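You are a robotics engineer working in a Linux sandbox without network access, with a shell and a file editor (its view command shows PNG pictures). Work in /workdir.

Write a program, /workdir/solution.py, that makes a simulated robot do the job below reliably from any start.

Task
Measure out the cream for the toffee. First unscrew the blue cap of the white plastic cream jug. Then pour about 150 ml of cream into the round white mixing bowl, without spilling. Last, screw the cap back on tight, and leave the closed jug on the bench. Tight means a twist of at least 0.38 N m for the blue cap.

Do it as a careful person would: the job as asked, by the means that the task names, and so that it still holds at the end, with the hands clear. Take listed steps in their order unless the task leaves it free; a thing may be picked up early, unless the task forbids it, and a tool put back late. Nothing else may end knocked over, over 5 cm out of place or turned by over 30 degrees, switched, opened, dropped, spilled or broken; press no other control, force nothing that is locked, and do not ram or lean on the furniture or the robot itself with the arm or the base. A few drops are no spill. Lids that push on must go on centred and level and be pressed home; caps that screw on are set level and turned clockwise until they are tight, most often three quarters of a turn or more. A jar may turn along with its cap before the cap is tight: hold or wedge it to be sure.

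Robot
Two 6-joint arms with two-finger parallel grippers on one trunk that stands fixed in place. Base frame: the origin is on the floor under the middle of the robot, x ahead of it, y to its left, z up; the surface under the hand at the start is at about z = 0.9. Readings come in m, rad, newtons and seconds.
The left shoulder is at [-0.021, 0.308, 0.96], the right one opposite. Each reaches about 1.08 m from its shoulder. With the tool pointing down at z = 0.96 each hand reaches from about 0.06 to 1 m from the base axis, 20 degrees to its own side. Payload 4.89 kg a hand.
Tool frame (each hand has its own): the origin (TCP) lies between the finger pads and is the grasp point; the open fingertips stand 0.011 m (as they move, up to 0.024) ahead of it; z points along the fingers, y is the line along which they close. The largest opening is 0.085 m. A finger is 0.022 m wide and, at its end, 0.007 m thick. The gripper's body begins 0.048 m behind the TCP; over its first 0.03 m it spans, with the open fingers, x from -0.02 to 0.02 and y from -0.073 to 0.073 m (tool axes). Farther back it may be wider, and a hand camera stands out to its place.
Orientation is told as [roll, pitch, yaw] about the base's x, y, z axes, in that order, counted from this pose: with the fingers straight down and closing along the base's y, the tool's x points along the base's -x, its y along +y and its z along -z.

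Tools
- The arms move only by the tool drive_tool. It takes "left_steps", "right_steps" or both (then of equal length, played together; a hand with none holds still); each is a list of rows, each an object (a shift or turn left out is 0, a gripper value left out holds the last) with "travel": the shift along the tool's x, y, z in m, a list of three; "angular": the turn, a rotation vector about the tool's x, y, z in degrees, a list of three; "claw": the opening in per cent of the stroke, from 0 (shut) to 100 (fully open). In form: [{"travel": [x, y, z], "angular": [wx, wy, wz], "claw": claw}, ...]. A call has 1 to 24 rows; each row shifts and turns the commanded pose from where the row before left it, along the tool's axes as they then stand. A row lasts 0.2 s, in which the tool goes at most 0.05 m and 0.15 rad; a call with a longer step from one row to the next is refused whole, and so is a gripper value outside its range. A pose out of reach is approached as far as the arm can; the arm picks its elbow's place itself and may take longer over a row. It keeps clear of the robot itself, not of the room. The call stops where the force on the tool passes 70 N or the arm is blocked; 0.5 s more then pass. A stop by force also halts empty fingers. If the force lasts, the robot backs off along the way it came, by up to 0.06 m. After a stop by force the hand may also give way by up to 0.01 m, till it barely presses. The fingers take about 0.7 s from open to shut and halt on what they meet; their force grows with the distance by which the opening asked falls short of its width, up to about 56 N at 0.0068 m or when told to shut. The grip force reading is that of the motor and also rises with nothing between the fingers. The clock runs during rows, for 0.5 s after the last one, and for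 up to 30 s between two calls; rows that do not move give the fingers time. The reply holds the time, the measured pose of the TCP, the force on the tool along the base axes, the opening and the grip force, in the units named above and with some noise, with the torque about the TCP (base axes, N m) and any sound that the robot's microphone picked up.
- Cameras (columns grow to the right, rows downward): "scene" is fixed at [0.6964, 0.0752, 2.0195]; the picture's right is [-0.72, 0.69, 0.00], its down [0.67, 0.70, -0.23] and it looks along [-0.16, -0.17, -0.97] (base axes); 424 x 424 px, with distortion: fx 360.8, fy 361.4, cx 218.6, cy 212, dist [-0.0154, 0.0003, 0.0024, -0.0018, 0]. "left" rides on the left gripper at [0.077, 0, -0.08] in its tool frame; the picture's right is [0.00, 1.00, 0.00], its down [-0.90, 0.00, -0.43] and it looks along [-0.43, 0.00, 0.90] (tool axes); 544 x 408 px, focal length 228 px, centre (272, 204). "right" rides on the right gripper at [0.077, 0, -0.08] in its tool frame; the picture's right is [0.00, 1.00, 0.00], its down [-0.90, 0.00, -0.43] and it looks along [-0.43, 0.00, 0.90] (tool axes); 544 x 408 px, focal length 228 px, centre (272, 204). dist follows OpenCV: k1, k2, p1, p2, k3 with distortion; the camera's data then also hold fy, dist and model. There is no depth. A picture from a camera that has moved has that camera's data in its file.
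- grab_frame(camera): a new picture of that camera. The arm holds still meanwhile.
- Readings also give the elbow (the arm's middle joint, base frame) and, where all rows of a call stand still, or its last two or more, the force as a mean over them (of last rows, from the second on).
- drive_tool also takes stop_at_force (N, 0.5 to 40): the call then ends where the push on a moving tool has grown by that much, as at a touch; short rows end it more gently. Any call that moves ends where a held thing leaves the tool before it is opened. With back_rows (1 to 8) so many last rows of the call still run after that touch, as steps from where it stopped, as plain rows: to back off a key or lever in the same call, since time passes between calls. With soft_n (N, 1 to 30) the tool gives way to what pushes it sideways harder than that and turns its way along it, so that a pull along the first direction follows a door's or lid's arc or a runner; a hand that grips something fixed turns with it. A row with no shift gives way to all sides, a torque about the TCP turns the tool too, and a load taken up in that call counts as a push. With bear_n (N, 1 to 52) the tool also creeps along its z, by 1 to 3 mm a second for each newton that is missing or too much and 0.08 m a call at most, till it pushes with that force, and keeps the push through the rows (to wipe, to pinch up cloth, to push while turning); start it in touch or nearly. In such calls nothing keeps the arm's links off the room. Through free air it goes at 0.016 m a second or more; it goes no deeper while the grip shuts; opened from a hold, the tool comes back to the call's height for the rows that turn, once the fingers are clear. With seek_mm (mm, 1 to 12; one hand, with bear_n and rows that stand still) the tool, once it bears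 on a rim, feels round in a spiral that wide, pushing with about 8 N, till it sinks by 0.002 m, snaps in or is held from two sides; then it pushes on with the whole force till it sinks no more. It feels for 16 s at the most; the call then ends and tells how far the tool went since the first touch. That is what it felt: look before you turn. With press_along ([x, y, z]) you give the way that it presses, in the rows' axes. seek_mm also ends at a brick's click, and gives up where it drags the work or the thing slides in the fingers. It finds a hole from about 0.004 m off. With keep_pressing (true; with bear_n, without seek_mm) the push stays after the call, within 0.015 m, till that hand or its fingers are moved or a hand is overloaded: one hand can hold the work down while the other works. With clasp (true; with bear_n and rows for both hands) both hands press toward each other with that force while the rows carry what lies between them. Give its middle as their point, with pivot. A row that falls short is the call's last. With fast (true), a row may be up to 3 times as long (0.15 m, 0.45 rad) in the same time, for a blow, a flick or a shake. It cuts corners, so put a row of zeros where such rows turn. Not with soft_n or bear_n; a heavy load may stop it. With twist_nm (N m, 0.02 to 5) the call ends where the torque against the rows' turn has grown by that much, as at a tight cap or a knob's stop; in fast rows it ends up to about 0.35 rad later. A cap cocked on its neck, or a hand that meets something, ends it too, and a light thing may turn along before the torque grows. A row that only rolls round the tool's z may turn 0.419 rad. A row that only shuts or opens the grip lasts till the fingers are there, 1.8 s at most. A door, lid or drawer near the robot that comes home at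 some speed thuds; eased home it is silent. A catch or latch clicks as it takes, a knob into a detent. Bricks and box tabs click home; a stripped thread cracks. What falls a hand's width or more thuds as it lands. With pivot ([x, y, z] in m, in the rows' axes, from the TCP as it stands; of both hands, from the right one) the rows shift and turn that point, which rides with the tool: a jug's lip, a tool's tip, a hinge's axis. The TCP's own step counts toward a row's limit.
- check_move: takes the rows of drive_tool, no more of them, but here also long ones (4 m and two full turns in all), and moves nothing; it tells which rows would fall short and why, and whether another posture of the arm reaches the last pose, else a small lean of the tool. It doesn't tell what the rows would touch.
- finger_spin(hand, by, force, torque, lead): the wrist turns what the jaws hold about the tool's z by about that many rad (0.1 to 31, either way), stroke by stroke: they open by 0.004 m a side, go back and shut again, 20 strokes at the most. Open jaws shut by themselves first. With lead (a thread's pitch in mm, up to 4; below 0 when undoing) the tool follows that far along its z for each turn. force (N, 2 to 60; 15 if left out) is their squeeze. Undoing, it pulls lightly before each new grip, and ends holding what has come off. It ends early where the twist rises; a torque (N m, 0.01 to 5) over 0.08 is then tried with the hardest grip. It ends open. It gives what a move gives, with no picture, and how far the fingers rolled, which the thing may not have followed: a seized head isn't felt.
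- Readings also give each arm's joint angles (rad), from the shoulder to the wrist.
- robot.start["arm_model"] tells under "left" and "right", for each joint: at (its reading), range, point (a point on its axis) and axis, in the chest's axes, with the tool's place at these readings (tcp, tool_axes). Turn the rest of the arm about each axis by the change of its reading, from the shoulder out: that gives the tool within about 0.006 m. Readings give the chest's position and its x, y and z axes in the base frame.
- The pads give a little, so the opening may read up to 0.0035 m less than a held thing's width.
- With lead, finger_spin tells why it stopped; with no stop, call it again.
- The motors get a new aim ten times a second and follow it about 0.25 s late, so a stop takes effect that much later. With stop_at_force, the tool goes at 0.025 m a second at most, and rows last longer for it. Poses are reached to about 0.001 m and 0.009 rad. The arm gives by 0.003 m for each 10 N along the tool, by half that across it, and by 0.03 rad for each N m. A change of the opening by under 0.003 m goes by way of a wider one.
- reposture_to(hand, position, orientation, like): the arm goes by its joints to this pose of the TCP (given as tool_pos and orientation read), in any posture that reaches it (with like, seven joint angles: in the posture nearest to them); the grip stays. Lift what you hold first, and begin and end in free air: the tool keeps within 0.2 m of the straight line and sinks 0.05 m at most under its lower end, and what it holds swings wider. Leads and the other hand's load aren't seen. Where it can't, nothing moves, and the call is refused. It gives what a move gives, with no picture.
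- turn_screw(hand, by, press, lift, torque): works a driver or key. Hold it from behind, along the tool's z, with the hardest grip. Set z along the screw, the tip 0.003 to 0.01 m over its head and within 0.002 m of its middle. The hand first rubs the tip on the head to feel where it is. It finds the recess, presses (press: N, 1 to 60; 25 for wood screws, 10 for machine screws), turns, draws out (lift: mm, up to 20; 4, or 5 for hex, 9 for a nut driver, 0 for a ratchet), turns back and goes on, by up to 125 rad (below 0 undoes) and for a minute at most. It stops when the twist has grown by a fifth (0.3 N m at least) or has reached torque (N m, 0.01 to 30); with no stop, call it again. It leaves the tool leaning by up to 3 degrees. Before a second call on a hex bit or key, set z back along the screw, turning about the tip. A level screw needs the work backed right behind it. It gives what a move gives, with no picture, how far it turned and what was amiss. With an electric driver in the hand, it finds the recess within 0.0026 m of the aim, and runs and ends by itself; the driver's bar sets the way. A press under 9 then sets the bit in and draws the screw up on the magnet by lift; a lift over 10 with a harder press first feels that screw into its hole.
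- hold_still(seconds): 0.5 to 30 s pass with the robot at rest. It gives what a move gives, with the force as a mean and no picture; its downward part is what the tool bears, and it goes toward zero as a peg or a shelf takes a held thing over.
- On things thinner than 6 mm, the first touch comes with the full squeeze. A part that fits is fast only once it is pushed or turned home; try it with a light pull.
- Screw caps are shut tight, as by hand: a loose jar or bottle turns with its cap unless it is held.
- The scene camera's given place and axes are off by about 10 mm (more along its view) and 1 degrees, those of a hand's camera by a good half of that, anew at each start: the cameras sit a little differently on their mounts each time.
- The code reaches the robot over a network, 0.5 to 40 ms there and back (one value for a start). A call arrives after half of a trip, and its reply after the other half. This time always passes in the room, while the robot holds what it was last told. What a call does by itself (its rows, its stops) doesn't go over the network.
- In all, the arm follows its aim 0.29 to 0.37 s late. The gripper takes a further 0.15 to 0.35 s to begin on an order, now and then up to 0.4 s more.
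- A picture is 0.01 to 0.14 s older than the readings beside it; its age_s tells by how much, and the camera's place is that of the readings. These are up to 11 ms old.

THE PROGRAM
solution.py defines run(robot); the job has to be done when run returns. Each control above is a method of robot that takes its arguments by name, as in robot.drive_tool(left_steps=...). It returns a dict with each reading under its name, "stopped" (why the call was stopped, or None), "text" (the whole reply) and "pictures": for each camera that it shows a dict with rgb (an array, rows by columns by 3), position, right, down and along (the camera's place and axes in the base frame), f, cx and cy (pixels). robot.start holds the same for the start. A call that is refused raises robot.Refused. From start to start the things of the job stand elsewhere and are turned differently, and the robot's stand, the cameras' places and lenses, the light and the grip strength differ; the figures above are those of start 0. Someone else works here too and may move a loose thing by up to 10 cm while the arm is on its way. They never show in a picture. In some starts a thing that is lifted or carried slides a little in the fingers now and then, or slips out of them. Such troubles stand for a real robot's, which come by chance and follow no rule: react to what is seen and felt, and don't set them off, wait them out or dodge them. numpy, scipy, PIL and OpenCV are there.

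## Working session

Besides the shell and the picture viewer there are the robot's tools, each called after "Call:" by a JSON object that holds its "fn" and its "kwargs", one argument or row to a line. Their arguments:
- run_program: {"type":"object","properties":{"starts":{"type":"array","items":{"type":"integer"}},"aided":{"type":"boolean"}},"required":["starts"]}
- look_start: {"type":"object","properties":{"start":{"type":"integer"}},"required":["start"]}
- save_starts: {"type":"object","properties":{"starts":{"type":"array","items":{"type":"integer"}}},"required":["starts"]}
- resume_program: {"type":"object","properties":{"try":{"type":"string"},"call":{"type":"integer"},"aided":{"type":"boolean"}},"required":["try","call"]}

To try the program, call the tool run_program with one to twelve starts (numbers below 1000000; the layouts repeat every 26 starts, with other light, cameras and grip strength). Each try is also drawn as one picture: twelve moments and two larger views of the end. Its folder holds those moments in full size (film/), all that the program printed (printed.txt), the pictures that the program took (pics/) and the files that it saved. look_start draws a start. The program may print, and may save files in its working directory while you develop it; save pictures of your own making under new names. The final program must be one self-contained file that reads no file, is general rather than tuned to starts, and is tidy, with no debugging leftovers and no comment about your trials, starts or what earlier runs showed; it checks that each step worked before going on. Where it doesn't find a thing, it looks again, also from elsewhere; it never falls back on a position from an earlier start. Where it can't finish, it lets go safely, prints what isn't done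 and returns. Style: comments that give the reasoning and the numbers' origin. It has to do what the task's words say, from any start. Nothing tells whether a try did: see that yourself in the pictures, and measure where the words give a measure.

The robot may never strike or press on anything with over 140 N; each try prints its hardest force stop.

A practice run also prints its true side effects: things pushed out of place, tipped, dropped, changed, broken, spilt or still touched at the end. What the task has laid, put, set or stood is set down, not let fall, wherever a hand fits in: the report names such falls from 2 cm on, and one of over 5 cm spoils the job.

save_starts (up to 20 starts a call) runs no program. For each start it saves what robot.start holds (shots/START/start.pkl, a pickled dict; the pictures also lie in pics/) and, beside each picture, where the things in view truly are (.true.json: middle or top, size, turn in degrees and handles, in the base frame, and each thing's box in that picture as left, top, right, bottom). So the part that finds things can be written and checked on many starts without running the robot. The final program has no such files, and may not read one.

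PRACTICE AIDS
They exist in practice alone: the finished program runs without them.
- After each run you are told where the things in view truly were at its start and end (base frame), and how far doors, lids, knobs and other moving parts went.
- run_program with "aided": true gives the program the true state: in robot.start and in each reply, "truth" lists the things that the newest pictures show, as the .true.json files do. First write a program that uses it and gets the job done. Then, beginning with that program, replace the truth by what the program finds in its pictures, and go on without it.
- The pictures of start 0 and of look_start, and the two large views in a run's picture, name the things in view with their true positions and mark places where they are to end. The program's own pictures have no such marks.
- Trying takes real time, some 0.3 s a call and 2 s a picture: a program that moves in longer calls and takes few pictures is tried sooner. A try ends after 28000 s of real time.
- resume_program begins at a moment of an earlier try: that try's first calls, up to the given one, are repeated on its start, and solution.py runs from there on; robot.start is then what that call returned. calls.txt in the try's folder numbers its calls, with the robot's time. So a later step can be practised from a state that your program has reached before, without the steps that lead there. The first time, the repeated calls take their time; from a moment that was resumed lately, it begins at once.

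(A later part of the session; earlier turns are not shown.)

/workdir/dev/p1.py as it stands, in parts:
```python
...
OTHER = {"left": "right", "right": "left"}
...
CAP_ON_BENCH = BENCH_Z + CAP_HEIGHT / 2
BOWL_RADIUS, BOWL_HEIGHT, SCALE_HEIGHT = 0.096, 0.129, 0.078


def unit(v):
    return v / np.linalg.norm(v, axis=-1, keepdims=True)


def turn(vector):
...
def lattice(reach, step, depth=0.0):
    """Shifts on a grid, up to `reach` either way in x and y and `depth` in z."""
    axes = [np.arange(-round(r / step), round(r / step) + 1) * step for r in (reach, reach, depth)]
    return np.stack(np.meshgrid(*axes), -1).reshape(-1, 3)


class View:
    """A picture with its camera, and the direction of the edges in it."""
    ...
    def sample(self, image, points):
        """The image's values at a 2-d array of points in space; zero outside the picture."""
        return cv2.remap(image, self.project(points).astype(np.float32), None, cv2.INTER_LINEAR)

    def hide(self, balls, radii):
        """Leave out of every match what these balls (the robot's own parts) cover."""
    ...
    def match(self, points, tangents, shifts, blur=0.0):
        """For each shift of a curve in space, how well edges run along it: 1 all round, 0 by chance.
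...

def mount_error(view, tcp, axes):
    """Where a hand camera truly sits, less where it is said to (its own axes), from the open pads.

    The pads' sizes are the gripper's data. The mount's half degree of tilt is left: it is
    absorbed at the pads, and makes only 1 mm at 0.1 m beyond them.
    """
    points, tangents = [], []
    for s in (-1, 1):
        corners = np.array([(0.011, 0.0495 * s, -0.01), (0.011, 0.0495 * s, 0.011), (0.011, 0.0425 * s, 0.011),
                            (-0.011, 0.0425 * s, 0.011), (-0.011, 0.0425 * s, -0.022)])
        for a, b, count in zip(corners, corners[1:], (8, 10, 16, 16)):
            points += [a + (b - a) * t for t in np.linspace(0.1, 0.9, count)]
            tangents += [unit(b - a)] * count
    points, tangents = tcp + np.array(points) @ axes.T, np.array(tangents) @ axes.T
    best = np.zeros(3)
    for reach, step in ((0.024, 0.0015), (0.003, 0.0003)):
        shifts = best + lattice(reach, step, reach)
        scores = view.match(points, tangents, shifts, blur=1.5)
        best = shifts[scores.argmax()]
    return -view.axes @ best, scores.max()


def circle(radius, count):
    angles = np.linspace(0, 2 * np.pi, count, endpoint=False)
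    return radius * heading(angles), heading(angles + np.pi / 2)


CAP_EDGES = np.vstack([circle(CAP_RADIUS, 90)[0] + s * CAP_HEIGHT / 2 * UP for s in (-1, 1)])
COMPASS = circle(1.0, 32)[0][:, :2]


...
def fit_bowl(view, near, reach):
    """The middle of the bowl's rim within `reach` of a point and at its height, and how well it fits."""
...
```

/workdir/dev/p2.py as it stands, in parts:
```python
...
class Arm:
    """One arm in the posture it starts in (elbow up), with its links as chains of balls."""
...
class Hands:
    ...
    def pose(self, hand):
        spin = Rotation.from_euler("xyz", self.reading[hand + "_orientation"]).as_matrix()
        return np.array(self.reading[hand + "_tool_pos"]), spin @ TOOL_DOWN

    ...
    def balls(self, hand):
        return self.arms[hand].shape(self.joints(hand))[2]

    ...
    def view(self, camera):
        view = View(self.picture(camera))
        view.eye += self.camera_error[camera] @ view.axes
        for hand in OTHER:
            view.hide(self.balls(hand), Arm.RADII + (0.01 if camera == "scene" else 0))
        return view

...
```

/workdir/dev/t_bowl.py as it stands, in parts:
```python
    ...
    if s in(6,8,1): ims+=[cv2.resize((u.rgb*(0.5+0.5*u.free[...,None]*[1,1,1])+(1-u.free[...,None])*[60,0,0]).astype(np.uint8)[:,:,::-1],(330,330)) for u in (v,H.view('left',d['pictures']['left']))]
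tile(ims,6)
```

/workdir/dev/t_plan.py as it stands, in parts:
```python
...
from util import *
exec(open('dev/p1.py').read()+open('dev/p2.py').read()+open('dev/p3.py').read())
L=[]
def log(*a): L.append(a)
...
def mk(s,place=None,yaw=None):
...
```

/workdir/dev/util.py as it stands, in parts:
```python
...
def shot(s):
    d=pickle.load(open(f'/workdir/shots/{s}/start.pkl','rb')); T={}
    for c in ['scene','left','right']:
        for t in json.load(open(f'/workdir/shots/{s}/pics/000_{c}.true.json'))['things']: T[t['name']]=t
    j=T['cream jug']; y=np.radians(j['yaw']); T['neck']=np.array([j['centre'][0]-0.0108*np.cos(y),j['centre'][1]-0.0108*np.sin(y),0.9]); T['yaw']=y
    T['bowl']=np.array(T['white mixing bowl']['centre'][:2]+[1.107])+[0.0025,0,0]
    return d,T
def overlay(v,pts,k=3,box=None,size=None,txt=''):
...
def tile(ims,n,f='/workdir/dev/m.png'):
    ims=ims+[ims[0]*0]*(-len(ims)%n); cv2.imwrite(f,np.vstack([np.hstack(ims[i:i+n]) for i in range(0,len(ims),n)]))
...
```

```bash
cd /workdir; head -14 /tmp/top.txt; cut -c1-190 runs/015_start23/printed.txt
```

```text
  PID USER      PR  NI    VIRT    RES    SHR S  %CPU  %MEM     TIME+ COMMAND
    1 root      10 -10   67252  14564  10164 S   0.0   0.4   0:27.86 process_a+
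    2 root      20   0       0      0      0 S   0.0   0.0   0:00.00 kthreadd
    3 root      20   0       0      0      0 S   0.0   0.0   0:00.00 pool_work+
    4 root       0 -20       0      0      0 I   0.0   0.0   0:00.00 kworker/R+
    5 root       0 -20       0      0      0 I   0.0   0.0   0:00.00 kworker/R+
  PID USER      PR  NI    VIRT    RES    SHR S  %CPU  %MEM     TIME+ COMMAND
    1 root      10 -10   66588  13968  10164 S   0.0   0.3   0:28.02 process_a+
    2 root      20   0       0      0      0 S   0.0   0.0   0:00.00 kthreadd
    3 root      20   0       0      0      0 S   0.0   0.0   0:00.00 pool_work+
    4 root       0 -20       0      0      0 I   0.0   0.0   0:00.00 kworker/R+
    5 root       0 -20       0      0      0 I   0.0   0.0   0:00.00 kworker/R+
  PID USER      PR  NI    VIRT    RES    SHR S  %CPU  %MEM     TIME+ COMMAND
    1 root      10 -10   66588  13968  10164 S   0.0   0.3   0:28.17 process_a+
[0]     true cream jug [0.566, -0.24, 1.024] 163.000 0
[0]     true blue cap [0.576, -0.243, 1.144] 163.000 0
[0] mount left [-0.004   0.013   0.0258] 0.514
[0]     true cream jug [0.566, -0.24, 1.024] 163.000 0
[0]     true blue cap [0.576, -0.243, 1.144] 163.000 0
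[0] mount right [-0.0051  0.0028 -0.003 ] 0.625
[0]     true cream jug [0.566, -0.24, 1.024] 163.000 0
[0]     true blue cap [0.576, -0.243, 1.144] 163.000 0
[3]     true cream jug [0.566, -0.24, 1.024] 163.000 0
[3]     true blue cap [0.576, -0.243, 1.144] 163.000 0
[3]     true cream jug [0.566, -0.24, 1.024] 163.000 0
[3]     true blue cap [0.576, -0.243, 1.144] 163.000 0
[3] bowl [0.672 0.167 1.107] [0.635 0.178 1.107] 0.944
[3]     true cream jug [0.566, -0.24, 1.024] 163.000 0
[3]     true blue cap [0.576, -0.243, 1.144] 163.000 0
[3] spot_cap [(array([ 0.603 , -0.2415,  1.144 ]), np.float64(0.012))]
[3] spot_jug [ 0.6   -0.243  0.9  ] 2.810 0.580 [0.5802]
[3] plan right 0.212 0.035 [165.  20. 174.]
[3] plan left 1.490 0.083 [150.  20.  87.]
[8]     true cream jug [0.566, -0.24, 1.024] 163.000 0
[8]     true blue cap [0.576, -0.243, 1.144] 163.000 0
[8] spot_cap [(array([ 0.5744, -0.2426,  1.144 ]), np.float64(0.008))]
[8] check_jug [ 0.5744 -0.2426  1.144 ] [ 0.5744 -0.2436  0.9   ] 165.000 0.734 was [ 0.6   -0.243  0.9  ] 161.000
[40]     true cream jug [0.663, -0.118, 1.024] -17.000 0
[40]     true blue cap [0.653, -0.115, 1.144] -17.000 0
[40] spot_cap []
unscrew: the jug is not where it was
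[43]     true cream jug [0.663, -0.118, 1.024] -17.000 0
[43]     true blue cap [0.653, -0.115, 1.144] -17.000 0
[43] spot_cap [(array([ 0.6793, -0.1155,  1.144 ]), np.float64(0.011))]
[43] spot_jug [ 0.6798 -0.116   0.9   ] -0.279 0.765 [0.7653]
[43] plan right 0.050 0.032 [45.  0. -9.]
[43] plan left 0.719 0.072 [330.  20.  -9.]
[47]     true cream jug [0.663, -0.118, 1.024] -17.000 0
[47]     true blue cap [0.653, -0.115, 1.144] -17.000 0
[47] spot_cap [(array([ 0.652 , -0.115 ,  1.1439]), np.float64(0.014))]
[47] check_jug [ 0.652  -0.115   1.1439] [ 0.651 -0.116  0.9  ] -13.000 0.783 was [ 0.6798 -0.116   0.9   ] -16.000
[61] set_down 10.348 [-0.3605 -0.2163  0.    ]
[64]   STOP drive_tool stopped in row 10 (right hand): the force on the tool changed by as much as was asked; the commanded pose now  
[69]     true cream jug [0.559, -0.137, 1.024] -26.000 0
[69]     true blue cap [0.55, -0.133, 1.144] -26.000 0
[69] spot_cap [(array([ 0.5494, -0.1322,  1.1436]), np.float64(0.024))]
[69] check_jug [ 0.5494 -0.1322  1.1436] [ 0.5489 -0.1337  0.9   ] -24.000 0.713 was [ 0.5508 -0.1327  0.9   ] -22.000
[74]     true cream jug [0.559, -0.137, 1.024] -26.000 0
[74]     true blue cap [0.55, -0.133, 1.144] -26.000 0
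[74] spot_cap [(array([ 0.5494, -0.1322,  1.1435]), np.float64(0.024))]
[74] check_jug [ 0.5494 -0.1322  1.1435] [ 0.5499 -0.1317  0.9   ] -26.000 0.711 was [ 0.5494 -0.1322  0.9   ] -24.000
[82]     true cream jug [0.559, -0.137, 1.024] -26.000 0
[82]     true blue cap [0.55, -0.132, 1.144] -26.000 0
[82] spot_cap [(array([ 0.5492, -0.1317,  1.1438]), np.float64(0.02))]
[82] check_jug [ 0.5492 -0.1317  1.1438] [ 0.5507 -0.1302  0.9   ] -27.000 0.572 was [ 0.5494 -0.1322  0.9   ] -26.000
[82]     true cream jug [0.559, -0.137, 1.024] -26.000 0
[82]     true blue cap [0.55, -0.132, 1.144] -26.000 0
[82] measure_cap [ 0.5494 -0.1312  1.1427] [0. 0. 0.] 0.019
[108]   STOP finger_spin it has come off its thread and is still held -4.887
[115]     true cream jug [0.56, -0.136, 1.024] -26.000 0
[115]     true blue cap [0.502, -0.192, 1.251] 143.000 1
[115] check_bowl scene [0.672 0.167 1.107] 0.944
[138] pour plan 0.003 [0.6545 0.0681 1.1768]
[143]     true cream jug [0.658, 0.015, 1.149] -10.000 62
[143]     true blue cap [0.502, -0.192, 1.251] 143.000 1
[143] check_bowl scene [0.671 0.169 1.107] 0.784
[147] weigh 2 13.384 est 7.065 12.197 surplus [-546.3871   32.0842] lag 8.962 10.411
[151] weigh 2 -2.085 est 0.326 2.098 surplus [-642.1003 -183.4416] lag 8.711 10.410
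[154] weigh 2 -5.707 est 0.218 1.458 surplus [-604.7159 -170.2055] lag 8.678 10.414
[157] weigh 2 0.407 est 0.477 2.498 surplus [-562.5501 -149.8728] lag 8.681 10.414
[161] weigh 2 -1.534 est 0.385 2.064 surplus [-527.7871 -148.9657] lag 8.681 10.415
[164] weigh 2 10.138 est 2.361 6.224 surplus [-463.1912  -62.9783] lag 8.726 10.409
[167] weigh 2 18.875 est 14.065 14.453 surplus [-232.9226   44.5215] lag 9.064 10.405
[171] weigh 2 24.147 est 29.076 11.189 surplus [16.2057 41.5594] lag 9.540 10.407
[174] weigh 2 -8.015 est 0.621 3.248 surplus [-422.4677 -100.5029] lag 8.836 10.391
[177] weigh 2 -7.553 est 0.255 1.418 surplus [-381.9844 -105.7982] lag 8.851 10.396
[180] weigh 2 16.400 est 6.658 9.354 surplus [-273.196    26.6661] lag 8.942 10.391
[184] weigh 2 31.387 est 35.332 8.135 surplus [30.6526 55.3563] lag 9.245 10.398
[186] weigh 2 41.652 est 45.605 6.691 surplus [21.9136 45.8349] lag 9.451 10.399
[190] weigh 2 75.266 est 68.009 7.104 surplus [24.019  47.3454] lag 9.387 10.398
[192] weigh 2 44.597 est 63.996 6.299 surplus [ 9.0482 28.4368] lag 8.911 10.397
[195] weigh 2 78.226 est 80.020 6.436 surplus [21.7031 42.8603] lag 9.057 10.397
[199] weigh 2 93.526 est 95.369 6.533 surplus [20.7366 42.553 ] lag 9.121 10.397
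[202] weigh 2 121.151 est 116.437 6.853 surplus [21.8243 44.3186] lag 8.726 10.398
[204] weigh 2 101.682 est 116.413 6.165 surplus [11.5534 30.163 ] lag 8.862 10.397
[208] weigh 2 131.282 est 130.229 6.279 surplus [16.1987 36.2135] lag 9.091 10.398
[210] weigh 2 146.625 est 141.335 6.169 surplus [13.9095 33.5241] lag 9.397 10.398
[213] weigh 2 139.483 est 144.696 5.930 surplus [ 8.6253 25.0696] lag 9.276 10.398
[215] weigh 2 157.895 est 152.360 5.946 surplus [ 8.5195 25.029 ] lag 9.960 10.399
[232] weigh 15 147.746 est 148.983 3.537 surplus [-207.732 -190.488] lag 9.338 10.399
[243] set_down 8.848 [-2.8332  0.9444  0.    ]
[247]   STOP drive_tool stopped in row 12 (left hand): the force on the tool changed by as much as was asked; the commanded pose now l 
[252]     true cream jug [0.558, -0.134, 1.024] -28.000 0
[252]     true blue cap [0.549, -0.131, 1.223] 142.000 0
[252] check_jug [ 0.5492 -0.1317  0.9   ] [ 0.5477 -0.1297  0.9   ] -27.000 0.701 was [ 0.5492 -0.1317  0.9   ] -27.000
[257]     true cream jug [0.558, -0.134, 1.024] -28.000 0
[257]     true blue cap [0.549, -0.131, 1.223] 142.000 0
[257] check_jug [ 0.5477 -0.1297  0.9   ] [ 0.5472 -0.1287  0.9   ] -26.000 0.691 was [ 0.5477 -0.1297  0.9   ] -27.000
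[266]     true cream jug [0.557, -0.134, 1.024] -28.000 0
[266]     true blue cap [0.549, -0.131, 1.223] 142.000 0
[266] check_jug [ 0.5472 -0.1287  0.9   ] [ 0.5467 -0.1302  0.9   ] -25.000 0.594 was [ 0.5472 -0.1287  0.9   ] -26.000
[266]     true cream jug [0.557, -0.134, 1.024] -28.000 0
[266]     true blue cap [0.549, -0.131, 1.223] 142.000 0
[266] measure_cap [ 0.5491 -0.1303  1.2217] [0.0586 0.0078 0.    ] 0.030
[271]   STOP drive_tool stopped in row 13 (right hand): the force on the tool changed by as much as was asked; the commanded pose now  
[271] touch [-0.0004  0.0008  0.0062]
[276]   STOP drive_tool stopped in row 3 (right hand): it sank and bears again, or is held from two sides; the commanded pose is now t 
[276] seek [ 0.0008  0.0021 -0.0021]
[279]     true cream jug [0.557, -0.134, 1.024] -28.000 0
[279]     true blue cap [0.547, -0.129, 1.147] 142.000 0
[279] spot_cap [(array([ 0.5471, -0.1271,  1.1444]), np.float64(0.024))]
[279] check_jug [ 0.5471 -0.1271  1.1444] [ 0.5476 -0.1271  0.9   ] -28.000 0.604 was [ 0.5467 -0.1302  0.9   ] -25.000
[312]   STOP finger_spin the twist at the wrist rose to the torque asked for 4.363
[317]     true cream jug [0.556, -0.134, 1.024] -28.000 0
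[317]     true blue cap [0.546, -0.129, 1.144] -129.000 0
[317] spot_cap [(array([ 0.5456, -0.1279,  1.1438]), np.float64(0.021))]
[317] check_jug [ 0.5456 -0.1279  1.1438] [ 0.5456 -0.1289  0.9   ] -27.000 0.581 was [ 0.5471 -0.1271  0.9   ] -28.000
[317]     true cream jug [0.556, -0.134, 1.024] -28.000 0
[317]     true blue cap [0.546, -0.129, 1.144] -129.000 0
[317] measure_cap [ 0.5458 -0.1277  1.1429] [0. 0. 0.] 0.019
[317] TIGHT 4.363 0.000
Poured 149 ml of cream, by weight.
[327] END real 974.817 cpu 9.694
```

```bash
cd /workdir; cat > dev/t1.py <<'E'
import sys; sys.argv=['x','true']
exec(open('dev/t_plan.py').read().split("if __name__")[0])
ims=[]
for s in range(26):
    J,H=mk(s); d,T=shot(s); o=[]
    for h in OTHER:
        v=View(d['pictures'][h]); e,sc=mount_error(v,*H.pose(h)); v.eye+=e@v.axes; tcp,axes=H.pose(h)
        b,bs=fit_bowl(v,T['bowl'],0.06)
        o+=[h[0],(e*1e3).round(),'%.2f'%sc,((b-T['bowl'])[:2]*1e3).round(),'%.2f'%bs]
        if (s,h) in ((23,'left'),(17,'left'),(22,'left'),(23,'right')):
            pts=np.vstack([np.linspace(a,b,12) for k in (-1,1) for c in [np.array([(0.011, 0.0495 * k, -0.01), (0.011, 0.0495 * k, 0.011), (0.011, 0.0425 * k, 0.011),(-0.011, 0.0425 * k, 0.011), (-0.011, 0.0425 * k, -0.022)])] for a,b in zip(c,c[1:])])
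            ims.append(overlay(v,tcp+pts@axes.T,2,(90,190,450,408),txt=f'{s} {h}'))
    print(s,*o)
tile(ims,2)
E
python3 dev/t1.py
```

```text
0 l [ 4. -7.  2.] 0.57 [-6. -4.] 0.62 r [ -4.  -2. -14.] 0.52 [-8.  1.] 0.54
1 l [ 5. -6.  2.] 0.66 [-7. -7.] 0.66 r [ -9.  -0. -19.] 0.59 [-13.   7.] 0.47
2 l [ -5.  -4. -13.] 0.53 [-12.   3.] 0.87 r [ 4. -2. -1.] 0.54 [-13.   0.] 0.61
3 l [ 4. -4. -4.] 0.60 [-8.  7.] 0.71 r [-4.  3. -0.] 0.59 [-12.   6.] 0.52
4 l [ 4.  1. -2.] 0.59 [ -7. -10.] 0.61 r [-1.  1. -1.] 0.56 [-15.  10.] 0.49
5 l [-1.  2.  1.] 0.61 [-12.   0.] 0.86 r [-6. -4.  2.] 0.62 [-10.   2.] 0.35
6 l [ 3.  0. -8.] 0.64 [-6.  0.] 0.84 r [ 2. -4.  7.] 0.51 [-8.  1.] 0.50
7 l [-1.  4.  8.] 0.56 [-1. -9.] 0.61 r [ 0. -6.  7.] 0.54 [-42.  46.] 0.49
8 l [ -2.  -9. -20.] 0.60 [3. 2.] 0.61 r [-3. -8.  2.] 0.64 [-11.  -6.] 0.45
9 l [ 2. -7.  4.] 0.65 [-12.  -3.] 0.68 r [ 3. -1.  9.] 0.56 [-10. -11.] 0.96
10 l [ 5.  1. 13.] 0.49 [-6.  1.] 0.81 r [-10. -11. -29.] 0.50 [-13.   4.] 0.70
11 l [ 2.  5. 10.] 0.63 [-10.   0.] 0.57 r [-4.  6. -4.] 0.57 [-64.  29.] 0.36
12 l [  0.   5. -16.] 0.43 [-10.  -1.] 0.71 r [3. 0. 3.] 0.57 [ -5. -18.] 0.49
13 l [ 4.  8. -2.] 0.49 [0. 5.] 0.70 r [ 3. -3.  0.] 0.55 [-9. -2.] 0.62
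14 l [ 4. -0. -9.] 0.63 [-2. -4.] 0.74 r [-1. -4. -0.] 0.69 [-5. -6.] 0.41
15 l [-2. -0.  9.] 0.64 [-8.  1.] 0.77 r [ 1. -2.  7.] 0.56 [-8.  3.] 0.40
16 l [-5. -3. -1.] 0.50 [-7.  1.] 0.61 r [ 3.  1. -6.] 0.55 [-9. -2.] 0.44
17 l [ 5. 12. 10.] 0.47 [13.  2.] 0.70 r [-0. -6. -5.] 0.61 [-12.  -6.] 0.92
18 l [-4. -5. -6.] 0.52 [ 0. -2.] 0.60 r [3. 5. 9.] 0.52 [-8. -8.] 0.43
19 l [-2. -1. -4.] 0.50 [-7.  1.] 0.61 r [-2. -9.  1.] 0.55 [ 0. -3.] 0.60
20 l [ 3. -0.  1.] 0.53 [-11.   1.] 0.86 r [ -7.  -1. -14.] 0.50 [-6. -1.] 0.49
21 l [-3.  5. -6.] 0.62 [-9. -3.] 0.65 r [ 3. -1.  7.] 0.53 [-12.  -2.] 0.74
22 l [ 5. 21. -1.] 0.57 [17.  3.] 0.78 r [-3.  0.  5.] 0.55 [-9. -3.] 0.32
23 l [-4. 13. 26.] 0.51 [16. -1.] 0.75 r [-5.  2. -3.] 0.61 [-19.  -3.] 0.32
24 l [  4.   3. -16.] 0.46 [-15.   5.] 0.88 r [ 0.  2. -7.] 0.54 [-48.  56.] 0.40
25 l [-5. -3.  8.] 0.53 [-9.  0.] 0.84 r [-5. -9. -6.] 0.60 [-9. -2.] 0.79
```

View /workdir/dev/m.png

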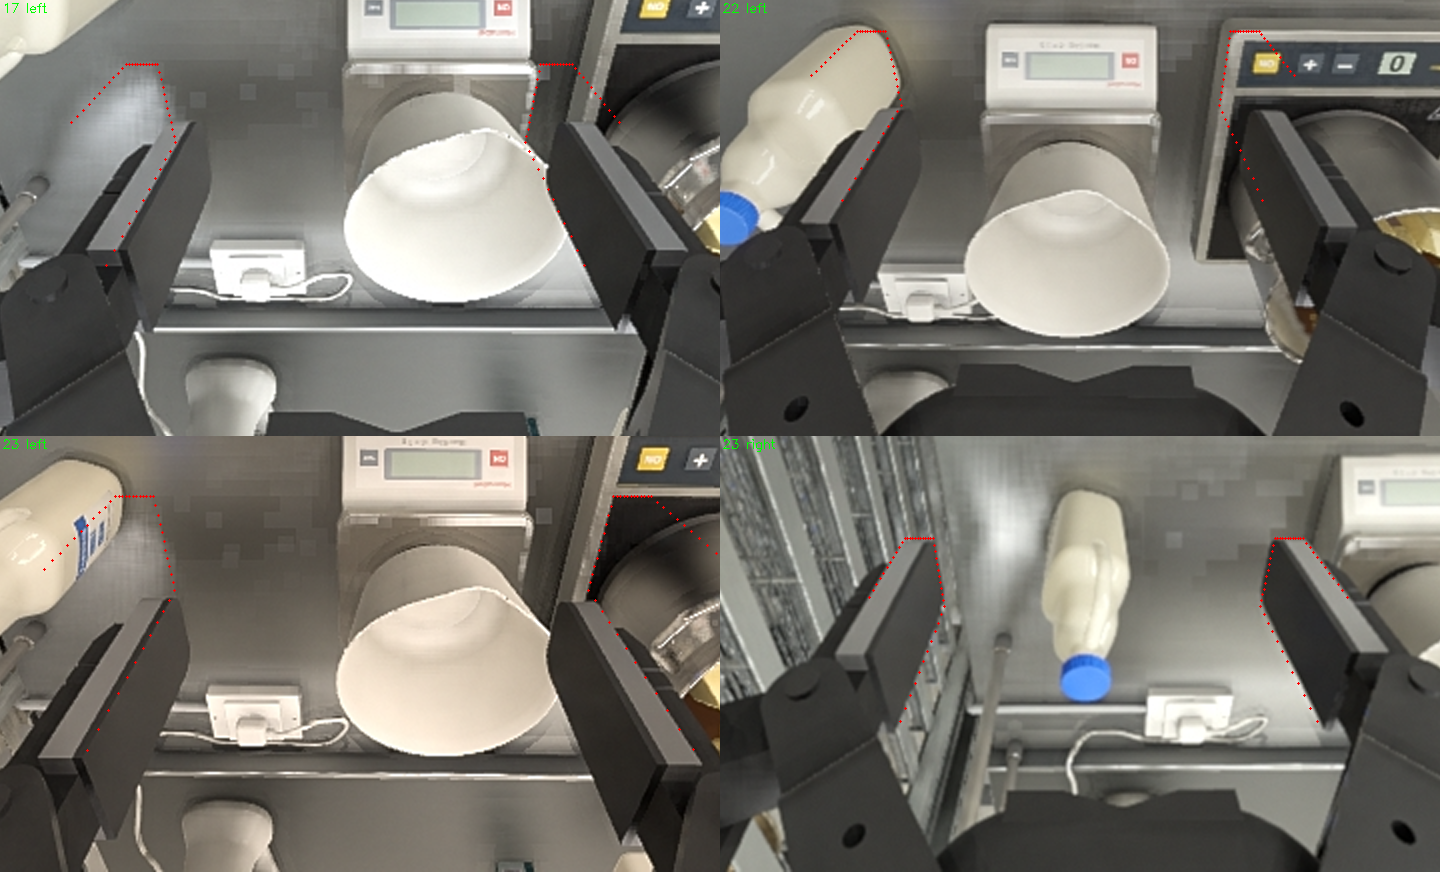

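```bash
cd /workdir; python3 - <<'E'
s=open('dev/p1.py').read()
old=s[s.index("def mount_error"):s.index("def circle")]
new='''def mount_error(view, tcp, axes):
    """Where a hand camera truly sits, less where it is said to (its own axes), from the open pads.

    The pads' outline has to lie on edges and their inner faces on something dark; between equal
    fits the mount's tolerance decides. Its half degree of tilt is left: that is absorbed at the
    pads, and makes only 1 mm at 0.1 m beyond them.
    """
    outline, tangents, faces = [], [], []
    for s in (-1, 1):
        corners = np.array([(0.011, 0.0495 * s, -0.01), (0.011, 0.0495 * s, 0.011), (0.011, 0.0425 * s, 0.011),
                            (-0.011, 0.0425 * s, 0.011), (-0.011, 0.0425 * s, -0.022)])
        for a, b, count in zip(corners, corners[1:], (8, 10, 16, 16)):
            outline += [a + (b - a) * t for t in np.linspace(0.1, 0.9, count)]
            tangents += [unit(b - a)] * count
        faces += [(x, 0.0425 * s, z) for x in (-0.008, 0, 0.008) for z in (-0.02, -0.006, 0.003, 0.008)]
    outline, tangents, faces = (np.array(a) @ axes.T for a in (outline, tangents, faces))
    grey = view.rgb.mean(2)
    dark = np.clip(2 - 2 * grey / np.median(grey), 0, 1)
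    best = np.zeros(3)
    for reach, step in ((0.018, 0.0015), (0.0021, 0.0003)):
        errors = best + lattice(reach, step, 2 * reach)
        shifts = -errors @ view.axes
        fits = view.match(tcp + outline, tangents, shifts, blur=1.5)
        scores = (fits + view.sample(dark, shifts[:, None] + tcp + faces).mean(1)
                  - 0.005 * np.sum((errors / [0.005, 0.005, 0.012]) ** 2, 1))
        best = errors[scores.argmax()]
    return best, fits[scores.argmax()]


'''
s=s.replace(old,new)
open('dev/p1.py','w').write(s)
s=open('dev/t1.py').read()
s=s.replace("if (s,h) in ((23,'left'),(17,'left'),(22,'left'),(23,'right')):","if 1:").replace("overlay(v,tcp+pts@axes.T,2,(90,190,450,408),txt=f'{s} {h}')","cv2.resize(overlay(v,tcp+pts@axes.T,1,(100,215,440,385),txt=f'{s} {h}'),None,fx=.8,fy=.8,interpolation=cv2.INTER_AREA)").replace("tile(ims,2)","tile(ims,6)").replace("v.eye+=e@v.axes;","v.eye+=e@v.axes; [v.hide(H.balls(k),Arm.RADII) for k in OTHER];").replace("np.linspace(a,b,12)","np.linspace(a,b,5)")
open('dev/t1.py','w').write(s)
E
time python3 dev/t1.py
```

```text
0 l [ 4. -7.  2.] 0.57 [-6. -5.] 0.86 r [-2. -1. -7.] 0.53 [-10.  -4.] 0.68
1 l [ 5. -5.  2.] 0.66 [-9. -1.] 0.81 r [ -6.   1. -11.] 0.58 [-9.  5.] 0.75
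2 l [ -5.  -4. -13.] 0.53 [-12.   3.] 0.86 r [ 5. -2. -1.] 0.54 [-12.   1.] 0.82
3 l [ 0. -2.  8.] 0.55 [-15.   5.] 0.78 r [-4.  3.  2.] 0.65 [-13.   3.] 0.91
4 l [ 4.  1. -2.] 0.59 [-11.  -7.] 0.97 r [-1.  1. -1.] 0.56 [-14.  13.] 0.77
5 l [-1.  2.  2.] 0.61 [-12.   1.] 0.86 r [-6. -4.  2.] 0.61 [-14.   4.] 0.74
6 l [ 3.  0. -8.] 0.64 [-6.  0.] 0.84 r [ 2. -4.  8.] 0.51 [-8.  1.] 0.84
7 l [-1.  4.  8.] 0.55 [-3. -5.] 0.86 r [ 0. -6.  7.] 0.54 [-13.  -4.] 0.91
8 l [ -5.  -6. -11.] 0.60 [0. 2.] 0.70 r [-3. -8.  2.] 0.64 [-15.  -6.] 0.93
9 l [ 2. -7.  4.] 0.65 [-12.  -3.] 0.85 r [ 3. -2.  9.] 0.56 [-10. -11.] 0.96
10 l [ 5.  1. 12.] 0.49 [-5.  0.] 0.80 r [1. 0. 5.] 0.51 [-9. -3.] 0.87
11 l [ 2.  5. 10.] 0.63 [-6. -2.] 0.95 r [-4.  6. -4.] 0.57 [ 12. -59.] 0.34
12 l [-2.  6. -7.] 0.47 [-14.  -3.] 0.71 r [3. 1. 3.] 0.57 [ -8. -13.] 0.58
13 l [ 2.  5. 14.] 0.47 [-3. -2.] 0.79 r [ 3. -3.  0.] 0.55 [-7. -3.] 0.84
14 l [ 4. -1. -9.] 0.63 [-2. -4.] 0.74 r [-1. -4.  0.] 0.69 [-8. -6.] 0.83
15 l [-2.  0.  8.] 0.63 [-8.  1.] 0.77 r [ 1. -2.  7.] 0.56 [-8.  3.] 0.75
16 l [-5. -3. -1.] 0.50 [-6.  1.] 0.80 r [ 2.  1. -6.] 0.55 [-11.  -5.] 0.70
17 l [-2. -1.  5.] 0.43 [-5. -4.] 0.81 r [-0. -6. -5.] 0.60 [-13.  -6.] 0.92
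18 l [-4. -5. -6.] 0.52 [-2.  2.] 0.83 r [ 3.  5. 10.] 0.52 [ -4. -10.] 0.31
19 l [-2. -1. -4.] 0.50 [-6. -1.] 0.81 r [-2. -9.  2.] 0.55 [-6.  0.] 0.80
20 l [ 3. -0.  2.] 0.53 [-11.   1.] 0.87 r [ 2.  4. 11.] 0.53 [-10. -18.] 0.75
21 l [-3.  5. -6.] 0.62 [-9. -2.] 0.80 r [ 2. -1.  8.] 0.53 [-13.  -3.] 0.93
22 l [ 0.  2. -2.] 0.55 [-11.   2.] 0.85 r [-3.  0.  5.] 0.55 [-18.  -5.] 0.47
23 l [ -1. -10.  11.] 0.37 [-10.  -1.] 0.81 r [-5.  3. -3.] 0.61 [-19.  -2.] 0.70
24 l [  4.   3. -16.] 0.46 [-15.   5.] 0.88 r [ 0.  2. -7.] 0.54 [-13.  -5.] 0.70
25 l [-5. -3.  8.] 0.53 [-9.  0.] 0.84 r [-2. -7.  0.] 0.62 [-12.  -6.] 0.84
real	0m19.395s
user	0m19.886s
sys	0m1.026s
```

View /workdir/dev/m.png

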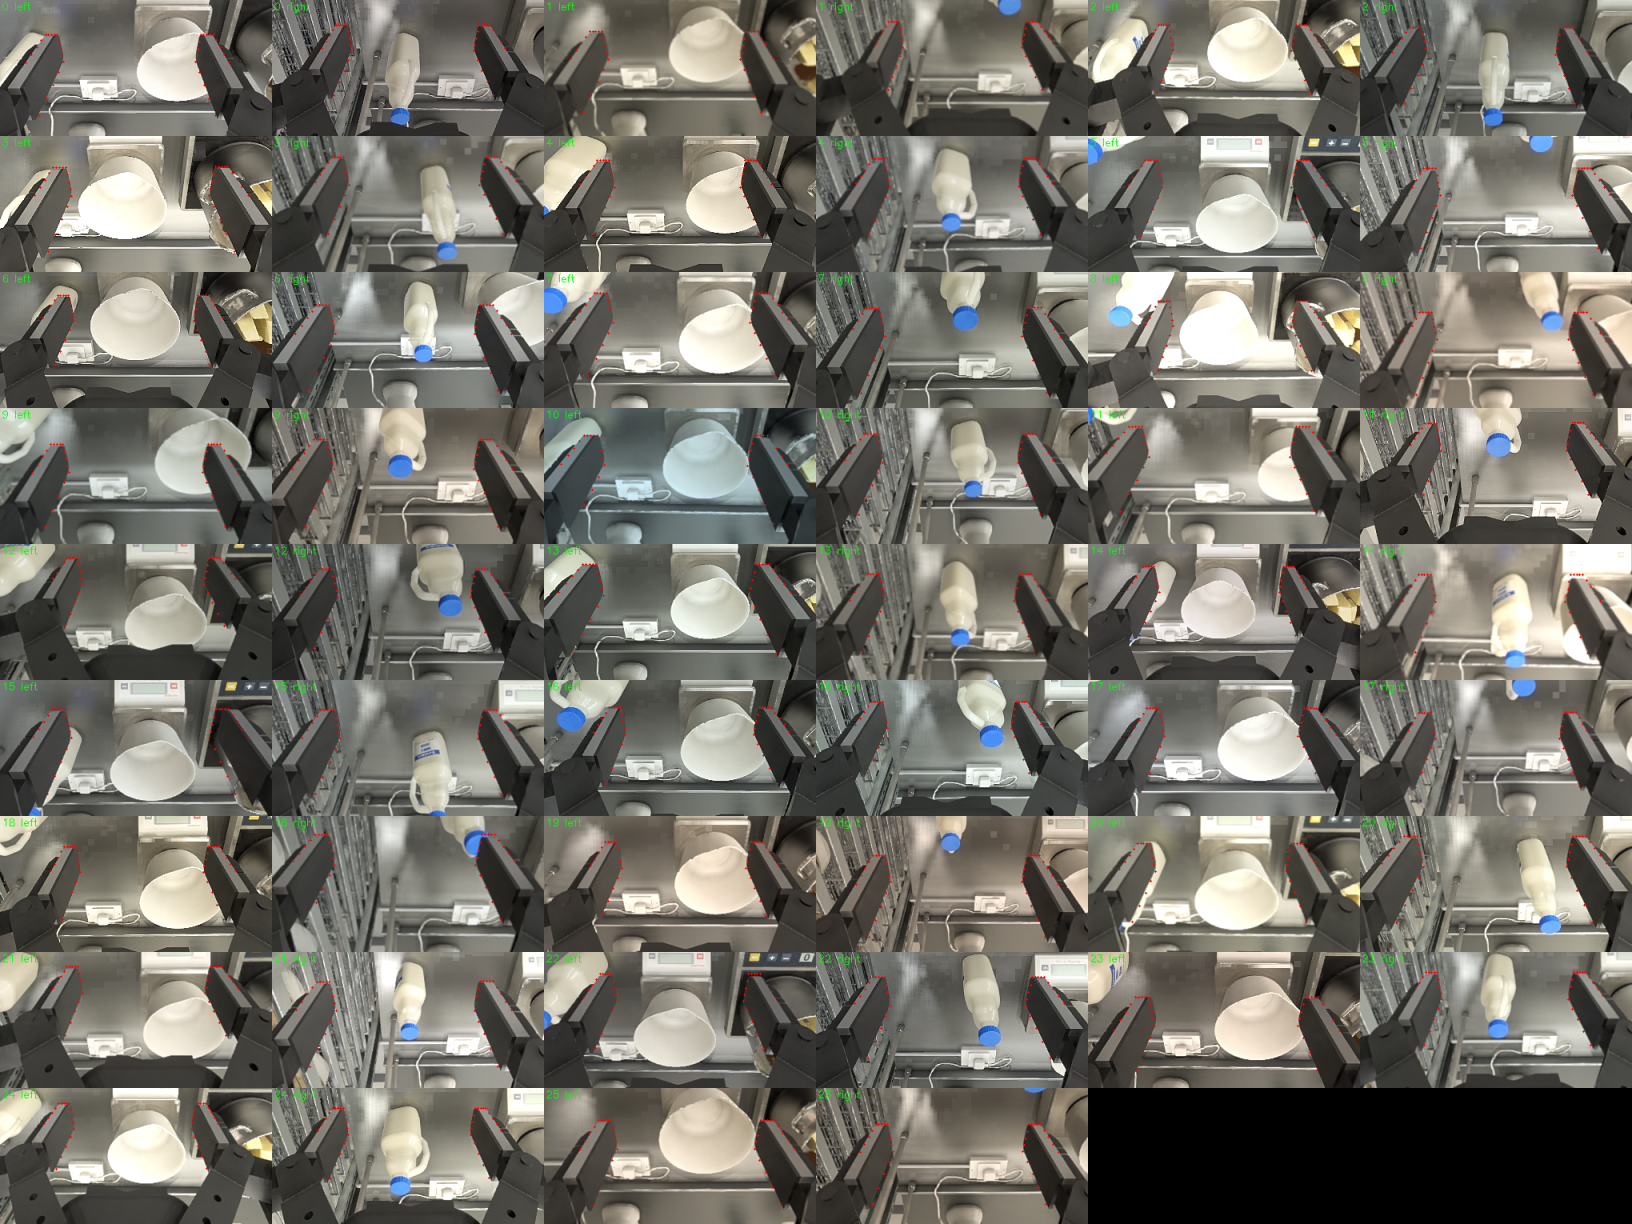

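```bash
cd /workdir; cat > dev/t2.py <<'E'
import sys; sys.argv=['x','true']
exec(open('dev/t_plan.py').read().split("if __name__")[0])
ims=[]
for s,h in ((15,'left'),(9,'right'),(2,'left'),(11,'right')):
    J,H=mk(s); d,T=shot(s); v=View(d['pictures'][h]); e,sc=mount_error(v,*H.pose(h)); v.eye+=e@v.axes; tcp,axes=H.pose(h)
    # rectify onto planes x=const
    for x in (0.011,0.0195):
        y,z=np.meshgrid(np.arange(0,0.08,0.0002),np.arange(0.02,-0.09,-0.0002)); P=np.stack([0*y+x,y,z],-1)
        im=v.sample(v.rgb,tcp+P@axes.T); im=(255*(im/255)**0.55).astype(np.uint8)[:,:,::-1].copy()
        for k in range(0,550,50): im[k,::4]=(0,255,0); cv2.putText(im,str(20-k//5),(0,k),0,0.35,(0,255,255))
        for k in range(0,400,50): im[::4,k]=(0,255,0); cv2.putText(im,str(k//5),(k,10),0,0.35,(0,255,255))
        ims.append(im)
tile(ims,4)
E
python3 dev/t2.py
```

```text
(no output)
```

View /workdir/dev/m.png

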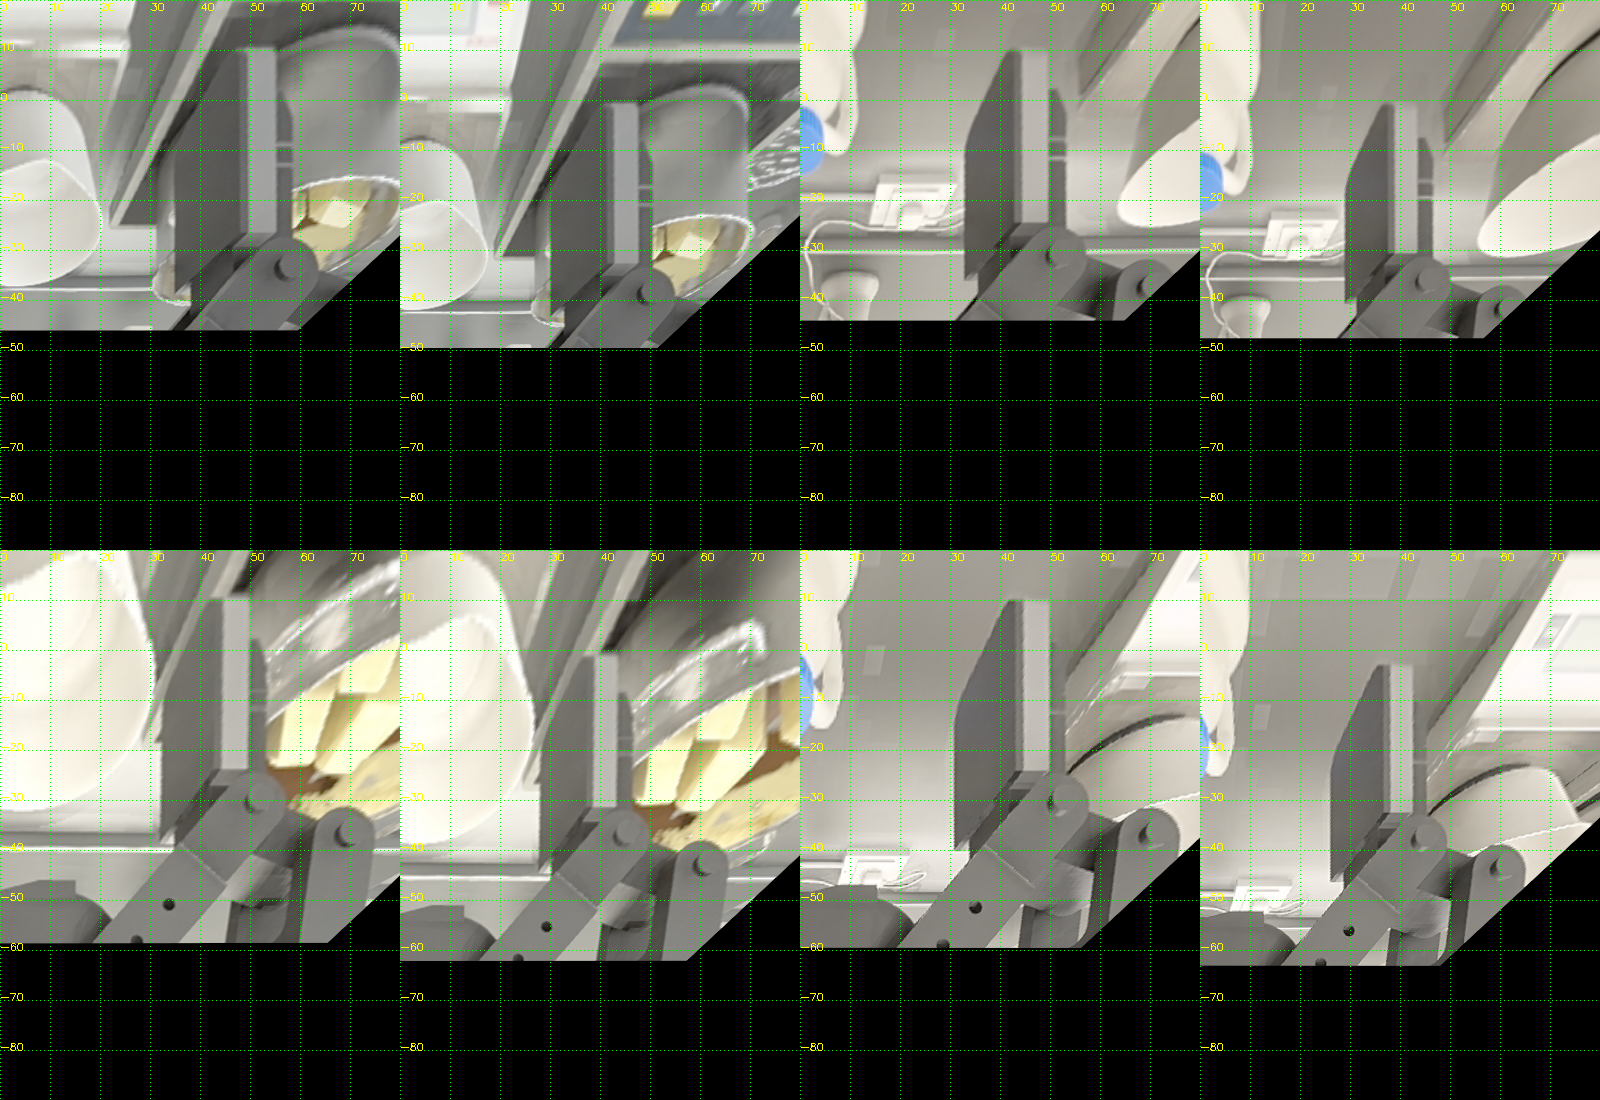

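Call:
{"fn": "save_starts", "kwargs": {
  "starts": [1000,1001,1002,1003,1004,1005,1006,1007,1008,1009,1010,1011,1012,1013,1014,1015,1016,1017,1018,1019]
}}

```text
shots/1000: start.pkl, pics/000_scene.true.json, pics/000_right.true.json, pics/000_left.true.json
shots/1001: start.pkl, pics/000_scene.true.json, pics/000_right.true.json, pics/000_left.true.json
shots/1002: start.pkl, pics/000_scene.true.json, pics/000_right.true.json, pics/000_left.true.json
shots/1003: start.pkl, pics/000_scene.true.json, pics/000_right.true.json, pics/000_left.true.json
shots/1004: start.pkl, pics/000_scene.true.json, pics/000_right.true.json, pics/000_left.true.json
shots/1005: start.pkl, pics/000_scene.true.json, pics/000_right.true.json, pics/000_left.true.json
shots/1006: start.pkl, pics/000_scene.true.json, pics/000_right.true.json, pics/000_left.true.json
shots/1007: start.pkl, pics/000_scene.true.json, pics/000_right.true.json, pics/000_left.true.json
shots/1008: start.pkl, pics/000_scene.true.json, pics/000_right.true.json, pics/000_left.true.json
shots/1009: start.pkl, pics/000_scene.true.json, pics/000_right.true.json, pics/000_left.true.json
shots/1010: start.pkl, pics/000_scene.true.json, pics/000_right.true.json, pics/000_left.true.json
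shots/1011: start.pkl, pics/000_scene.true.json, pics/000_right.true.json, pics/000_left.true.json
shots/1012: start.pkl, pics/000_scene.true.json, pics/000_right.true.json, pics/000_left.true.json
shots/1013: start.pkl, pics/000_scene.true.json, pics/000_right.true.json, pics/000_left.true.json
shots/1014: start.pkl, pics/000_scene.true.json, pics/000_right.true.json, pics/000_left.true.json
shots/1015: start.pkl, pics/000_scene.true.json, pics/000_right.true.json, pics/000_left.true.json
shots/1016: start.pkl, pics/000_scene.true.json, pics/000_right.true.json, pics/000_left.true.json
shots/1017: start.pkl, pics/000_scene.true.json, pics/000_right.true.json, pics/000_left.true.json
shots/1018: start.pkl, pics/000_scene.true.json, pics/000_right.true.json, pics/000_left.true.json
shots/1019: start.pkl, pics/000_scene.true.json, pics/000_right.true.json, pics/000_left.true.json
```

Call:
{"fn": "save_starts", "kwargs": {
  "starts": [1020,1021,1022,1023,1024,1025,1026,1027,1028,1029,1030,1031,1032,1033,1034,1035,1036,1037,1038,1039]
}}

```text
shots/1020: start.pkl, pics/000_scene.true.json, pics/000_right.true.json, pics/000_left.true.json
shots/1021: start.pkl, pics/000_scene.true.json, pics/000_right.true.json, pics/000_left.true.json
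shots/1022: start.pkl, pics/000_scene.true.json, pics/000_right.true.json, pics/000_left.true.json
shots/1023: start.pkl, pics/000_scene.true.json, pics/000_right.true.json, pics/000_left.true.json
shots/1024: start.pkl, pics/000_scene.true.json, pics/000_right.true.json, pics/000_left.true.json
shots/1025: start.pkl, pics/000_scene.true.json, pics/000_right.true.json, pics/000_left.true.json
shots/1026: start.pkl, pics/000_scene.true.json, pics/000_right.true.json, pics/000_left.true.json
shots/1027: start.pkl, pics/000_scene.true.json, pics/000_right.true.json, pics/000_left.true.json
shots/1028: start.pkl, pics/000_scene.true.json, pics/000_right.true.json, pics/000_left.true.json
shots/1029: start.pkl, pics/000_scene.true.json, pics/000_right.true.json, pics/000_left.true.json
shots/1030: start.pkl, pics/000_scene.true.json, pics/000_right.true.json, pics/000_left.true.json
shots/1031: start.pkl, pics/000_scene.true.json, pics/000_right.true.json, pics/000_left.true.json
shots/1032: start.pkl, pics/000_scene.true.json, pics/000_right.true.json, pics/000_left.true.json
shots/1033: start.pkl, pics/000_scene.true.json, pics/000_right.true.json, pics/000_left.true.json
shots/1034: start.pkl, pics/000_scene.true.json, pics/000_right.true.json, pics/000_left.true.json
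shots/1035: start.pkl, pics/000_scene.true.json, pics/000_right.true.json, pics/000_left.true.json
shots/1036: start.pkl, pics/000_scene.true.json, pics/000_right.true.json, pics/000_left.true.json
shots/1037: start.pkl, pics/000_scene.true.json, pics/000_right.true.json, pics/000_left.true.json
shots/1038: start.pkl, pics/000_scene.true.json, pics/000_right.true.json, pics/000_left.true.json
shots/1039: start.pkl, pics/000_scene.true.json, pics/000_right.true.json, pics/000_left.true.json
```

```bash
cd /workdir; python3 - <<'E'
s=open('dev/p1.py').read()
old=s[s.index("def mount_error"):s.index("def circle")]
new='''def mount_error(view, tcp, axes):
    """Where a hand camera truly sits, less where it is said to (its own axes), from the open fingers.

    Their edges have to lie on edges, the pads' faces on something dark, and the pads' sides, which
    catch the light, on something lighter. The mount's half degree of tilt is left: it is absorbed
    at the pads, and makes only 1 mm at 0.1 m beyond them.
    """
    def both(points):
        return np.vstack([points, points * [1, -1, 1]]) / 1000 @ axes.T

    outline = both(np.vstack([np.linspace(a, b, 14)[1:-1] for a, b in FINGER_EDGES]))
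    tangents = unit(both(np.repeat(FINGER_EDGES[:, 1] - FINGER_EDGES[:, 0], 12, 0)))
    far_face, face, side = (both(np.linspace((x, y, -21), (x, y, 8), 8)) for x, y in ((-8, 42.5), (7, 42.5), (11, 46.8)))
    light = np.log((view.rgb.mean(2) + 5) / (np.median(view.rgb) + 5))
    best = np.zeros(3)
    for reach, step in ((0.018, 0.0012), (0.0018, 0.0003)):
        errors = best + lattice(reach, step, 2 * reach)
        shifts = tcp - errors @ view.axes
        fits = view.match(tcp + outline, tangents, shifts - tcp, blur=1.5)
        a, b, c = (np.vstack([view.sample(light, part[:, None] + line) for part in np.array_split(shifts, 4)])
                   for line in (far_face, face, side))
        scores = fits + (np.clip(c - b, -0.4, 0.4) - np.clip(a, -0.4, 0)).mean(1)
        best = errors[scores.argmax()]
    return best, fits[scores.argmax()]


'''
s=s.replace(old,new)
s=s.replace('''0.096, 0.129, 0.078
''','''0.096, 0.129, 0.078
# Edges of an open finger as the hand's camera sees them (tool frame, mm): six of the pad, one of its link.
FINGER_EDGES = np.array([
    [(11, 49.5, -23), (11, 49.5, 10.7)], [(11, 49.5, 10.7), (11, 42.5, 10.7)], [(11, 42.5, 10.7), (-11, 42.5, 10.7)],
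    [(-11, 42.5, 10.7), (-11, 42.5, -23)], [(11, 43.9, 10.7), (11, 43.9, -23)], [(11, 44, -24.3), (11, 49.5, -24.3)],
    [(13, 44.5, -28.5), (13, 33, -41)]])
''')
open('dev/p1.py','w').write(s)
E
cat > dev/t2.py <<'E'
import sys; sys.argv=['x','true']
exec(open('dev/t_plan.py').read().split("if __name__")[0])
R=[];E=[];N=[]
for s in list(range(26))+list(range(1000,1040)):
  J,H=mk(s); d,T=shot(s)
  for h in OTHER:
    v=View(d['pictures'][h]); e,sc=mount_error(v,*H.pose(h)); v.eye+=e@v.axes; tcp,axes=H.pose(h)
    y,z=np.meshgrid(np.r_[np.arange(-0.06,-0.028,0.0002),np.arange(0.028,0.06,0.0002)],np.arange(0.015,-0.04,-0.0002)); P=np.stack([0*y+0.011,y,z],-1)
    im=v.sample(v.rgb,tcp+P@axes.T); R.append((255*(im/255)**0.55).astype(np.uint8)[:,:,::-1].copy()); E.append([*e*1e3,sc]); N.append(f'{s}{h[0]} {sc:.2f}')
E=np.array(E); print(E.mean(0),E.std(0),E.min(0),E.max(0))
M=np.mean(R,0).astype(np.uint8); cv2.imwrite('dev/m2.png',cv2.resize(M,None,fx=3,fy=3))
ims=[]
for r,n in zip(R,N):
    for x in (52,80,240,268): r[::6,x]=(0,0,255)
    r[21,::6]=r[196,::6]=(0,0,255)
    r=cv2.resize(r,(128,110),interpolation=cv2.INTER_AREA); cv2.putText(r,n,(25,10),0,0.33,(0,255,0)); ims.append(r)
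tile(ims,12)
E
time python3 dev/t2.py
```

```text
[-0.0455 -0.7705  1.55    0.5805] [3.486  3.8394 7.4853 0.0411] [ -8.4    -10.2    -16.5      0.4926] [ 7.2     6.6    20.1     0.6818]
real	3m9.510s
user	2m44.620s
sys	0m38.029s
```

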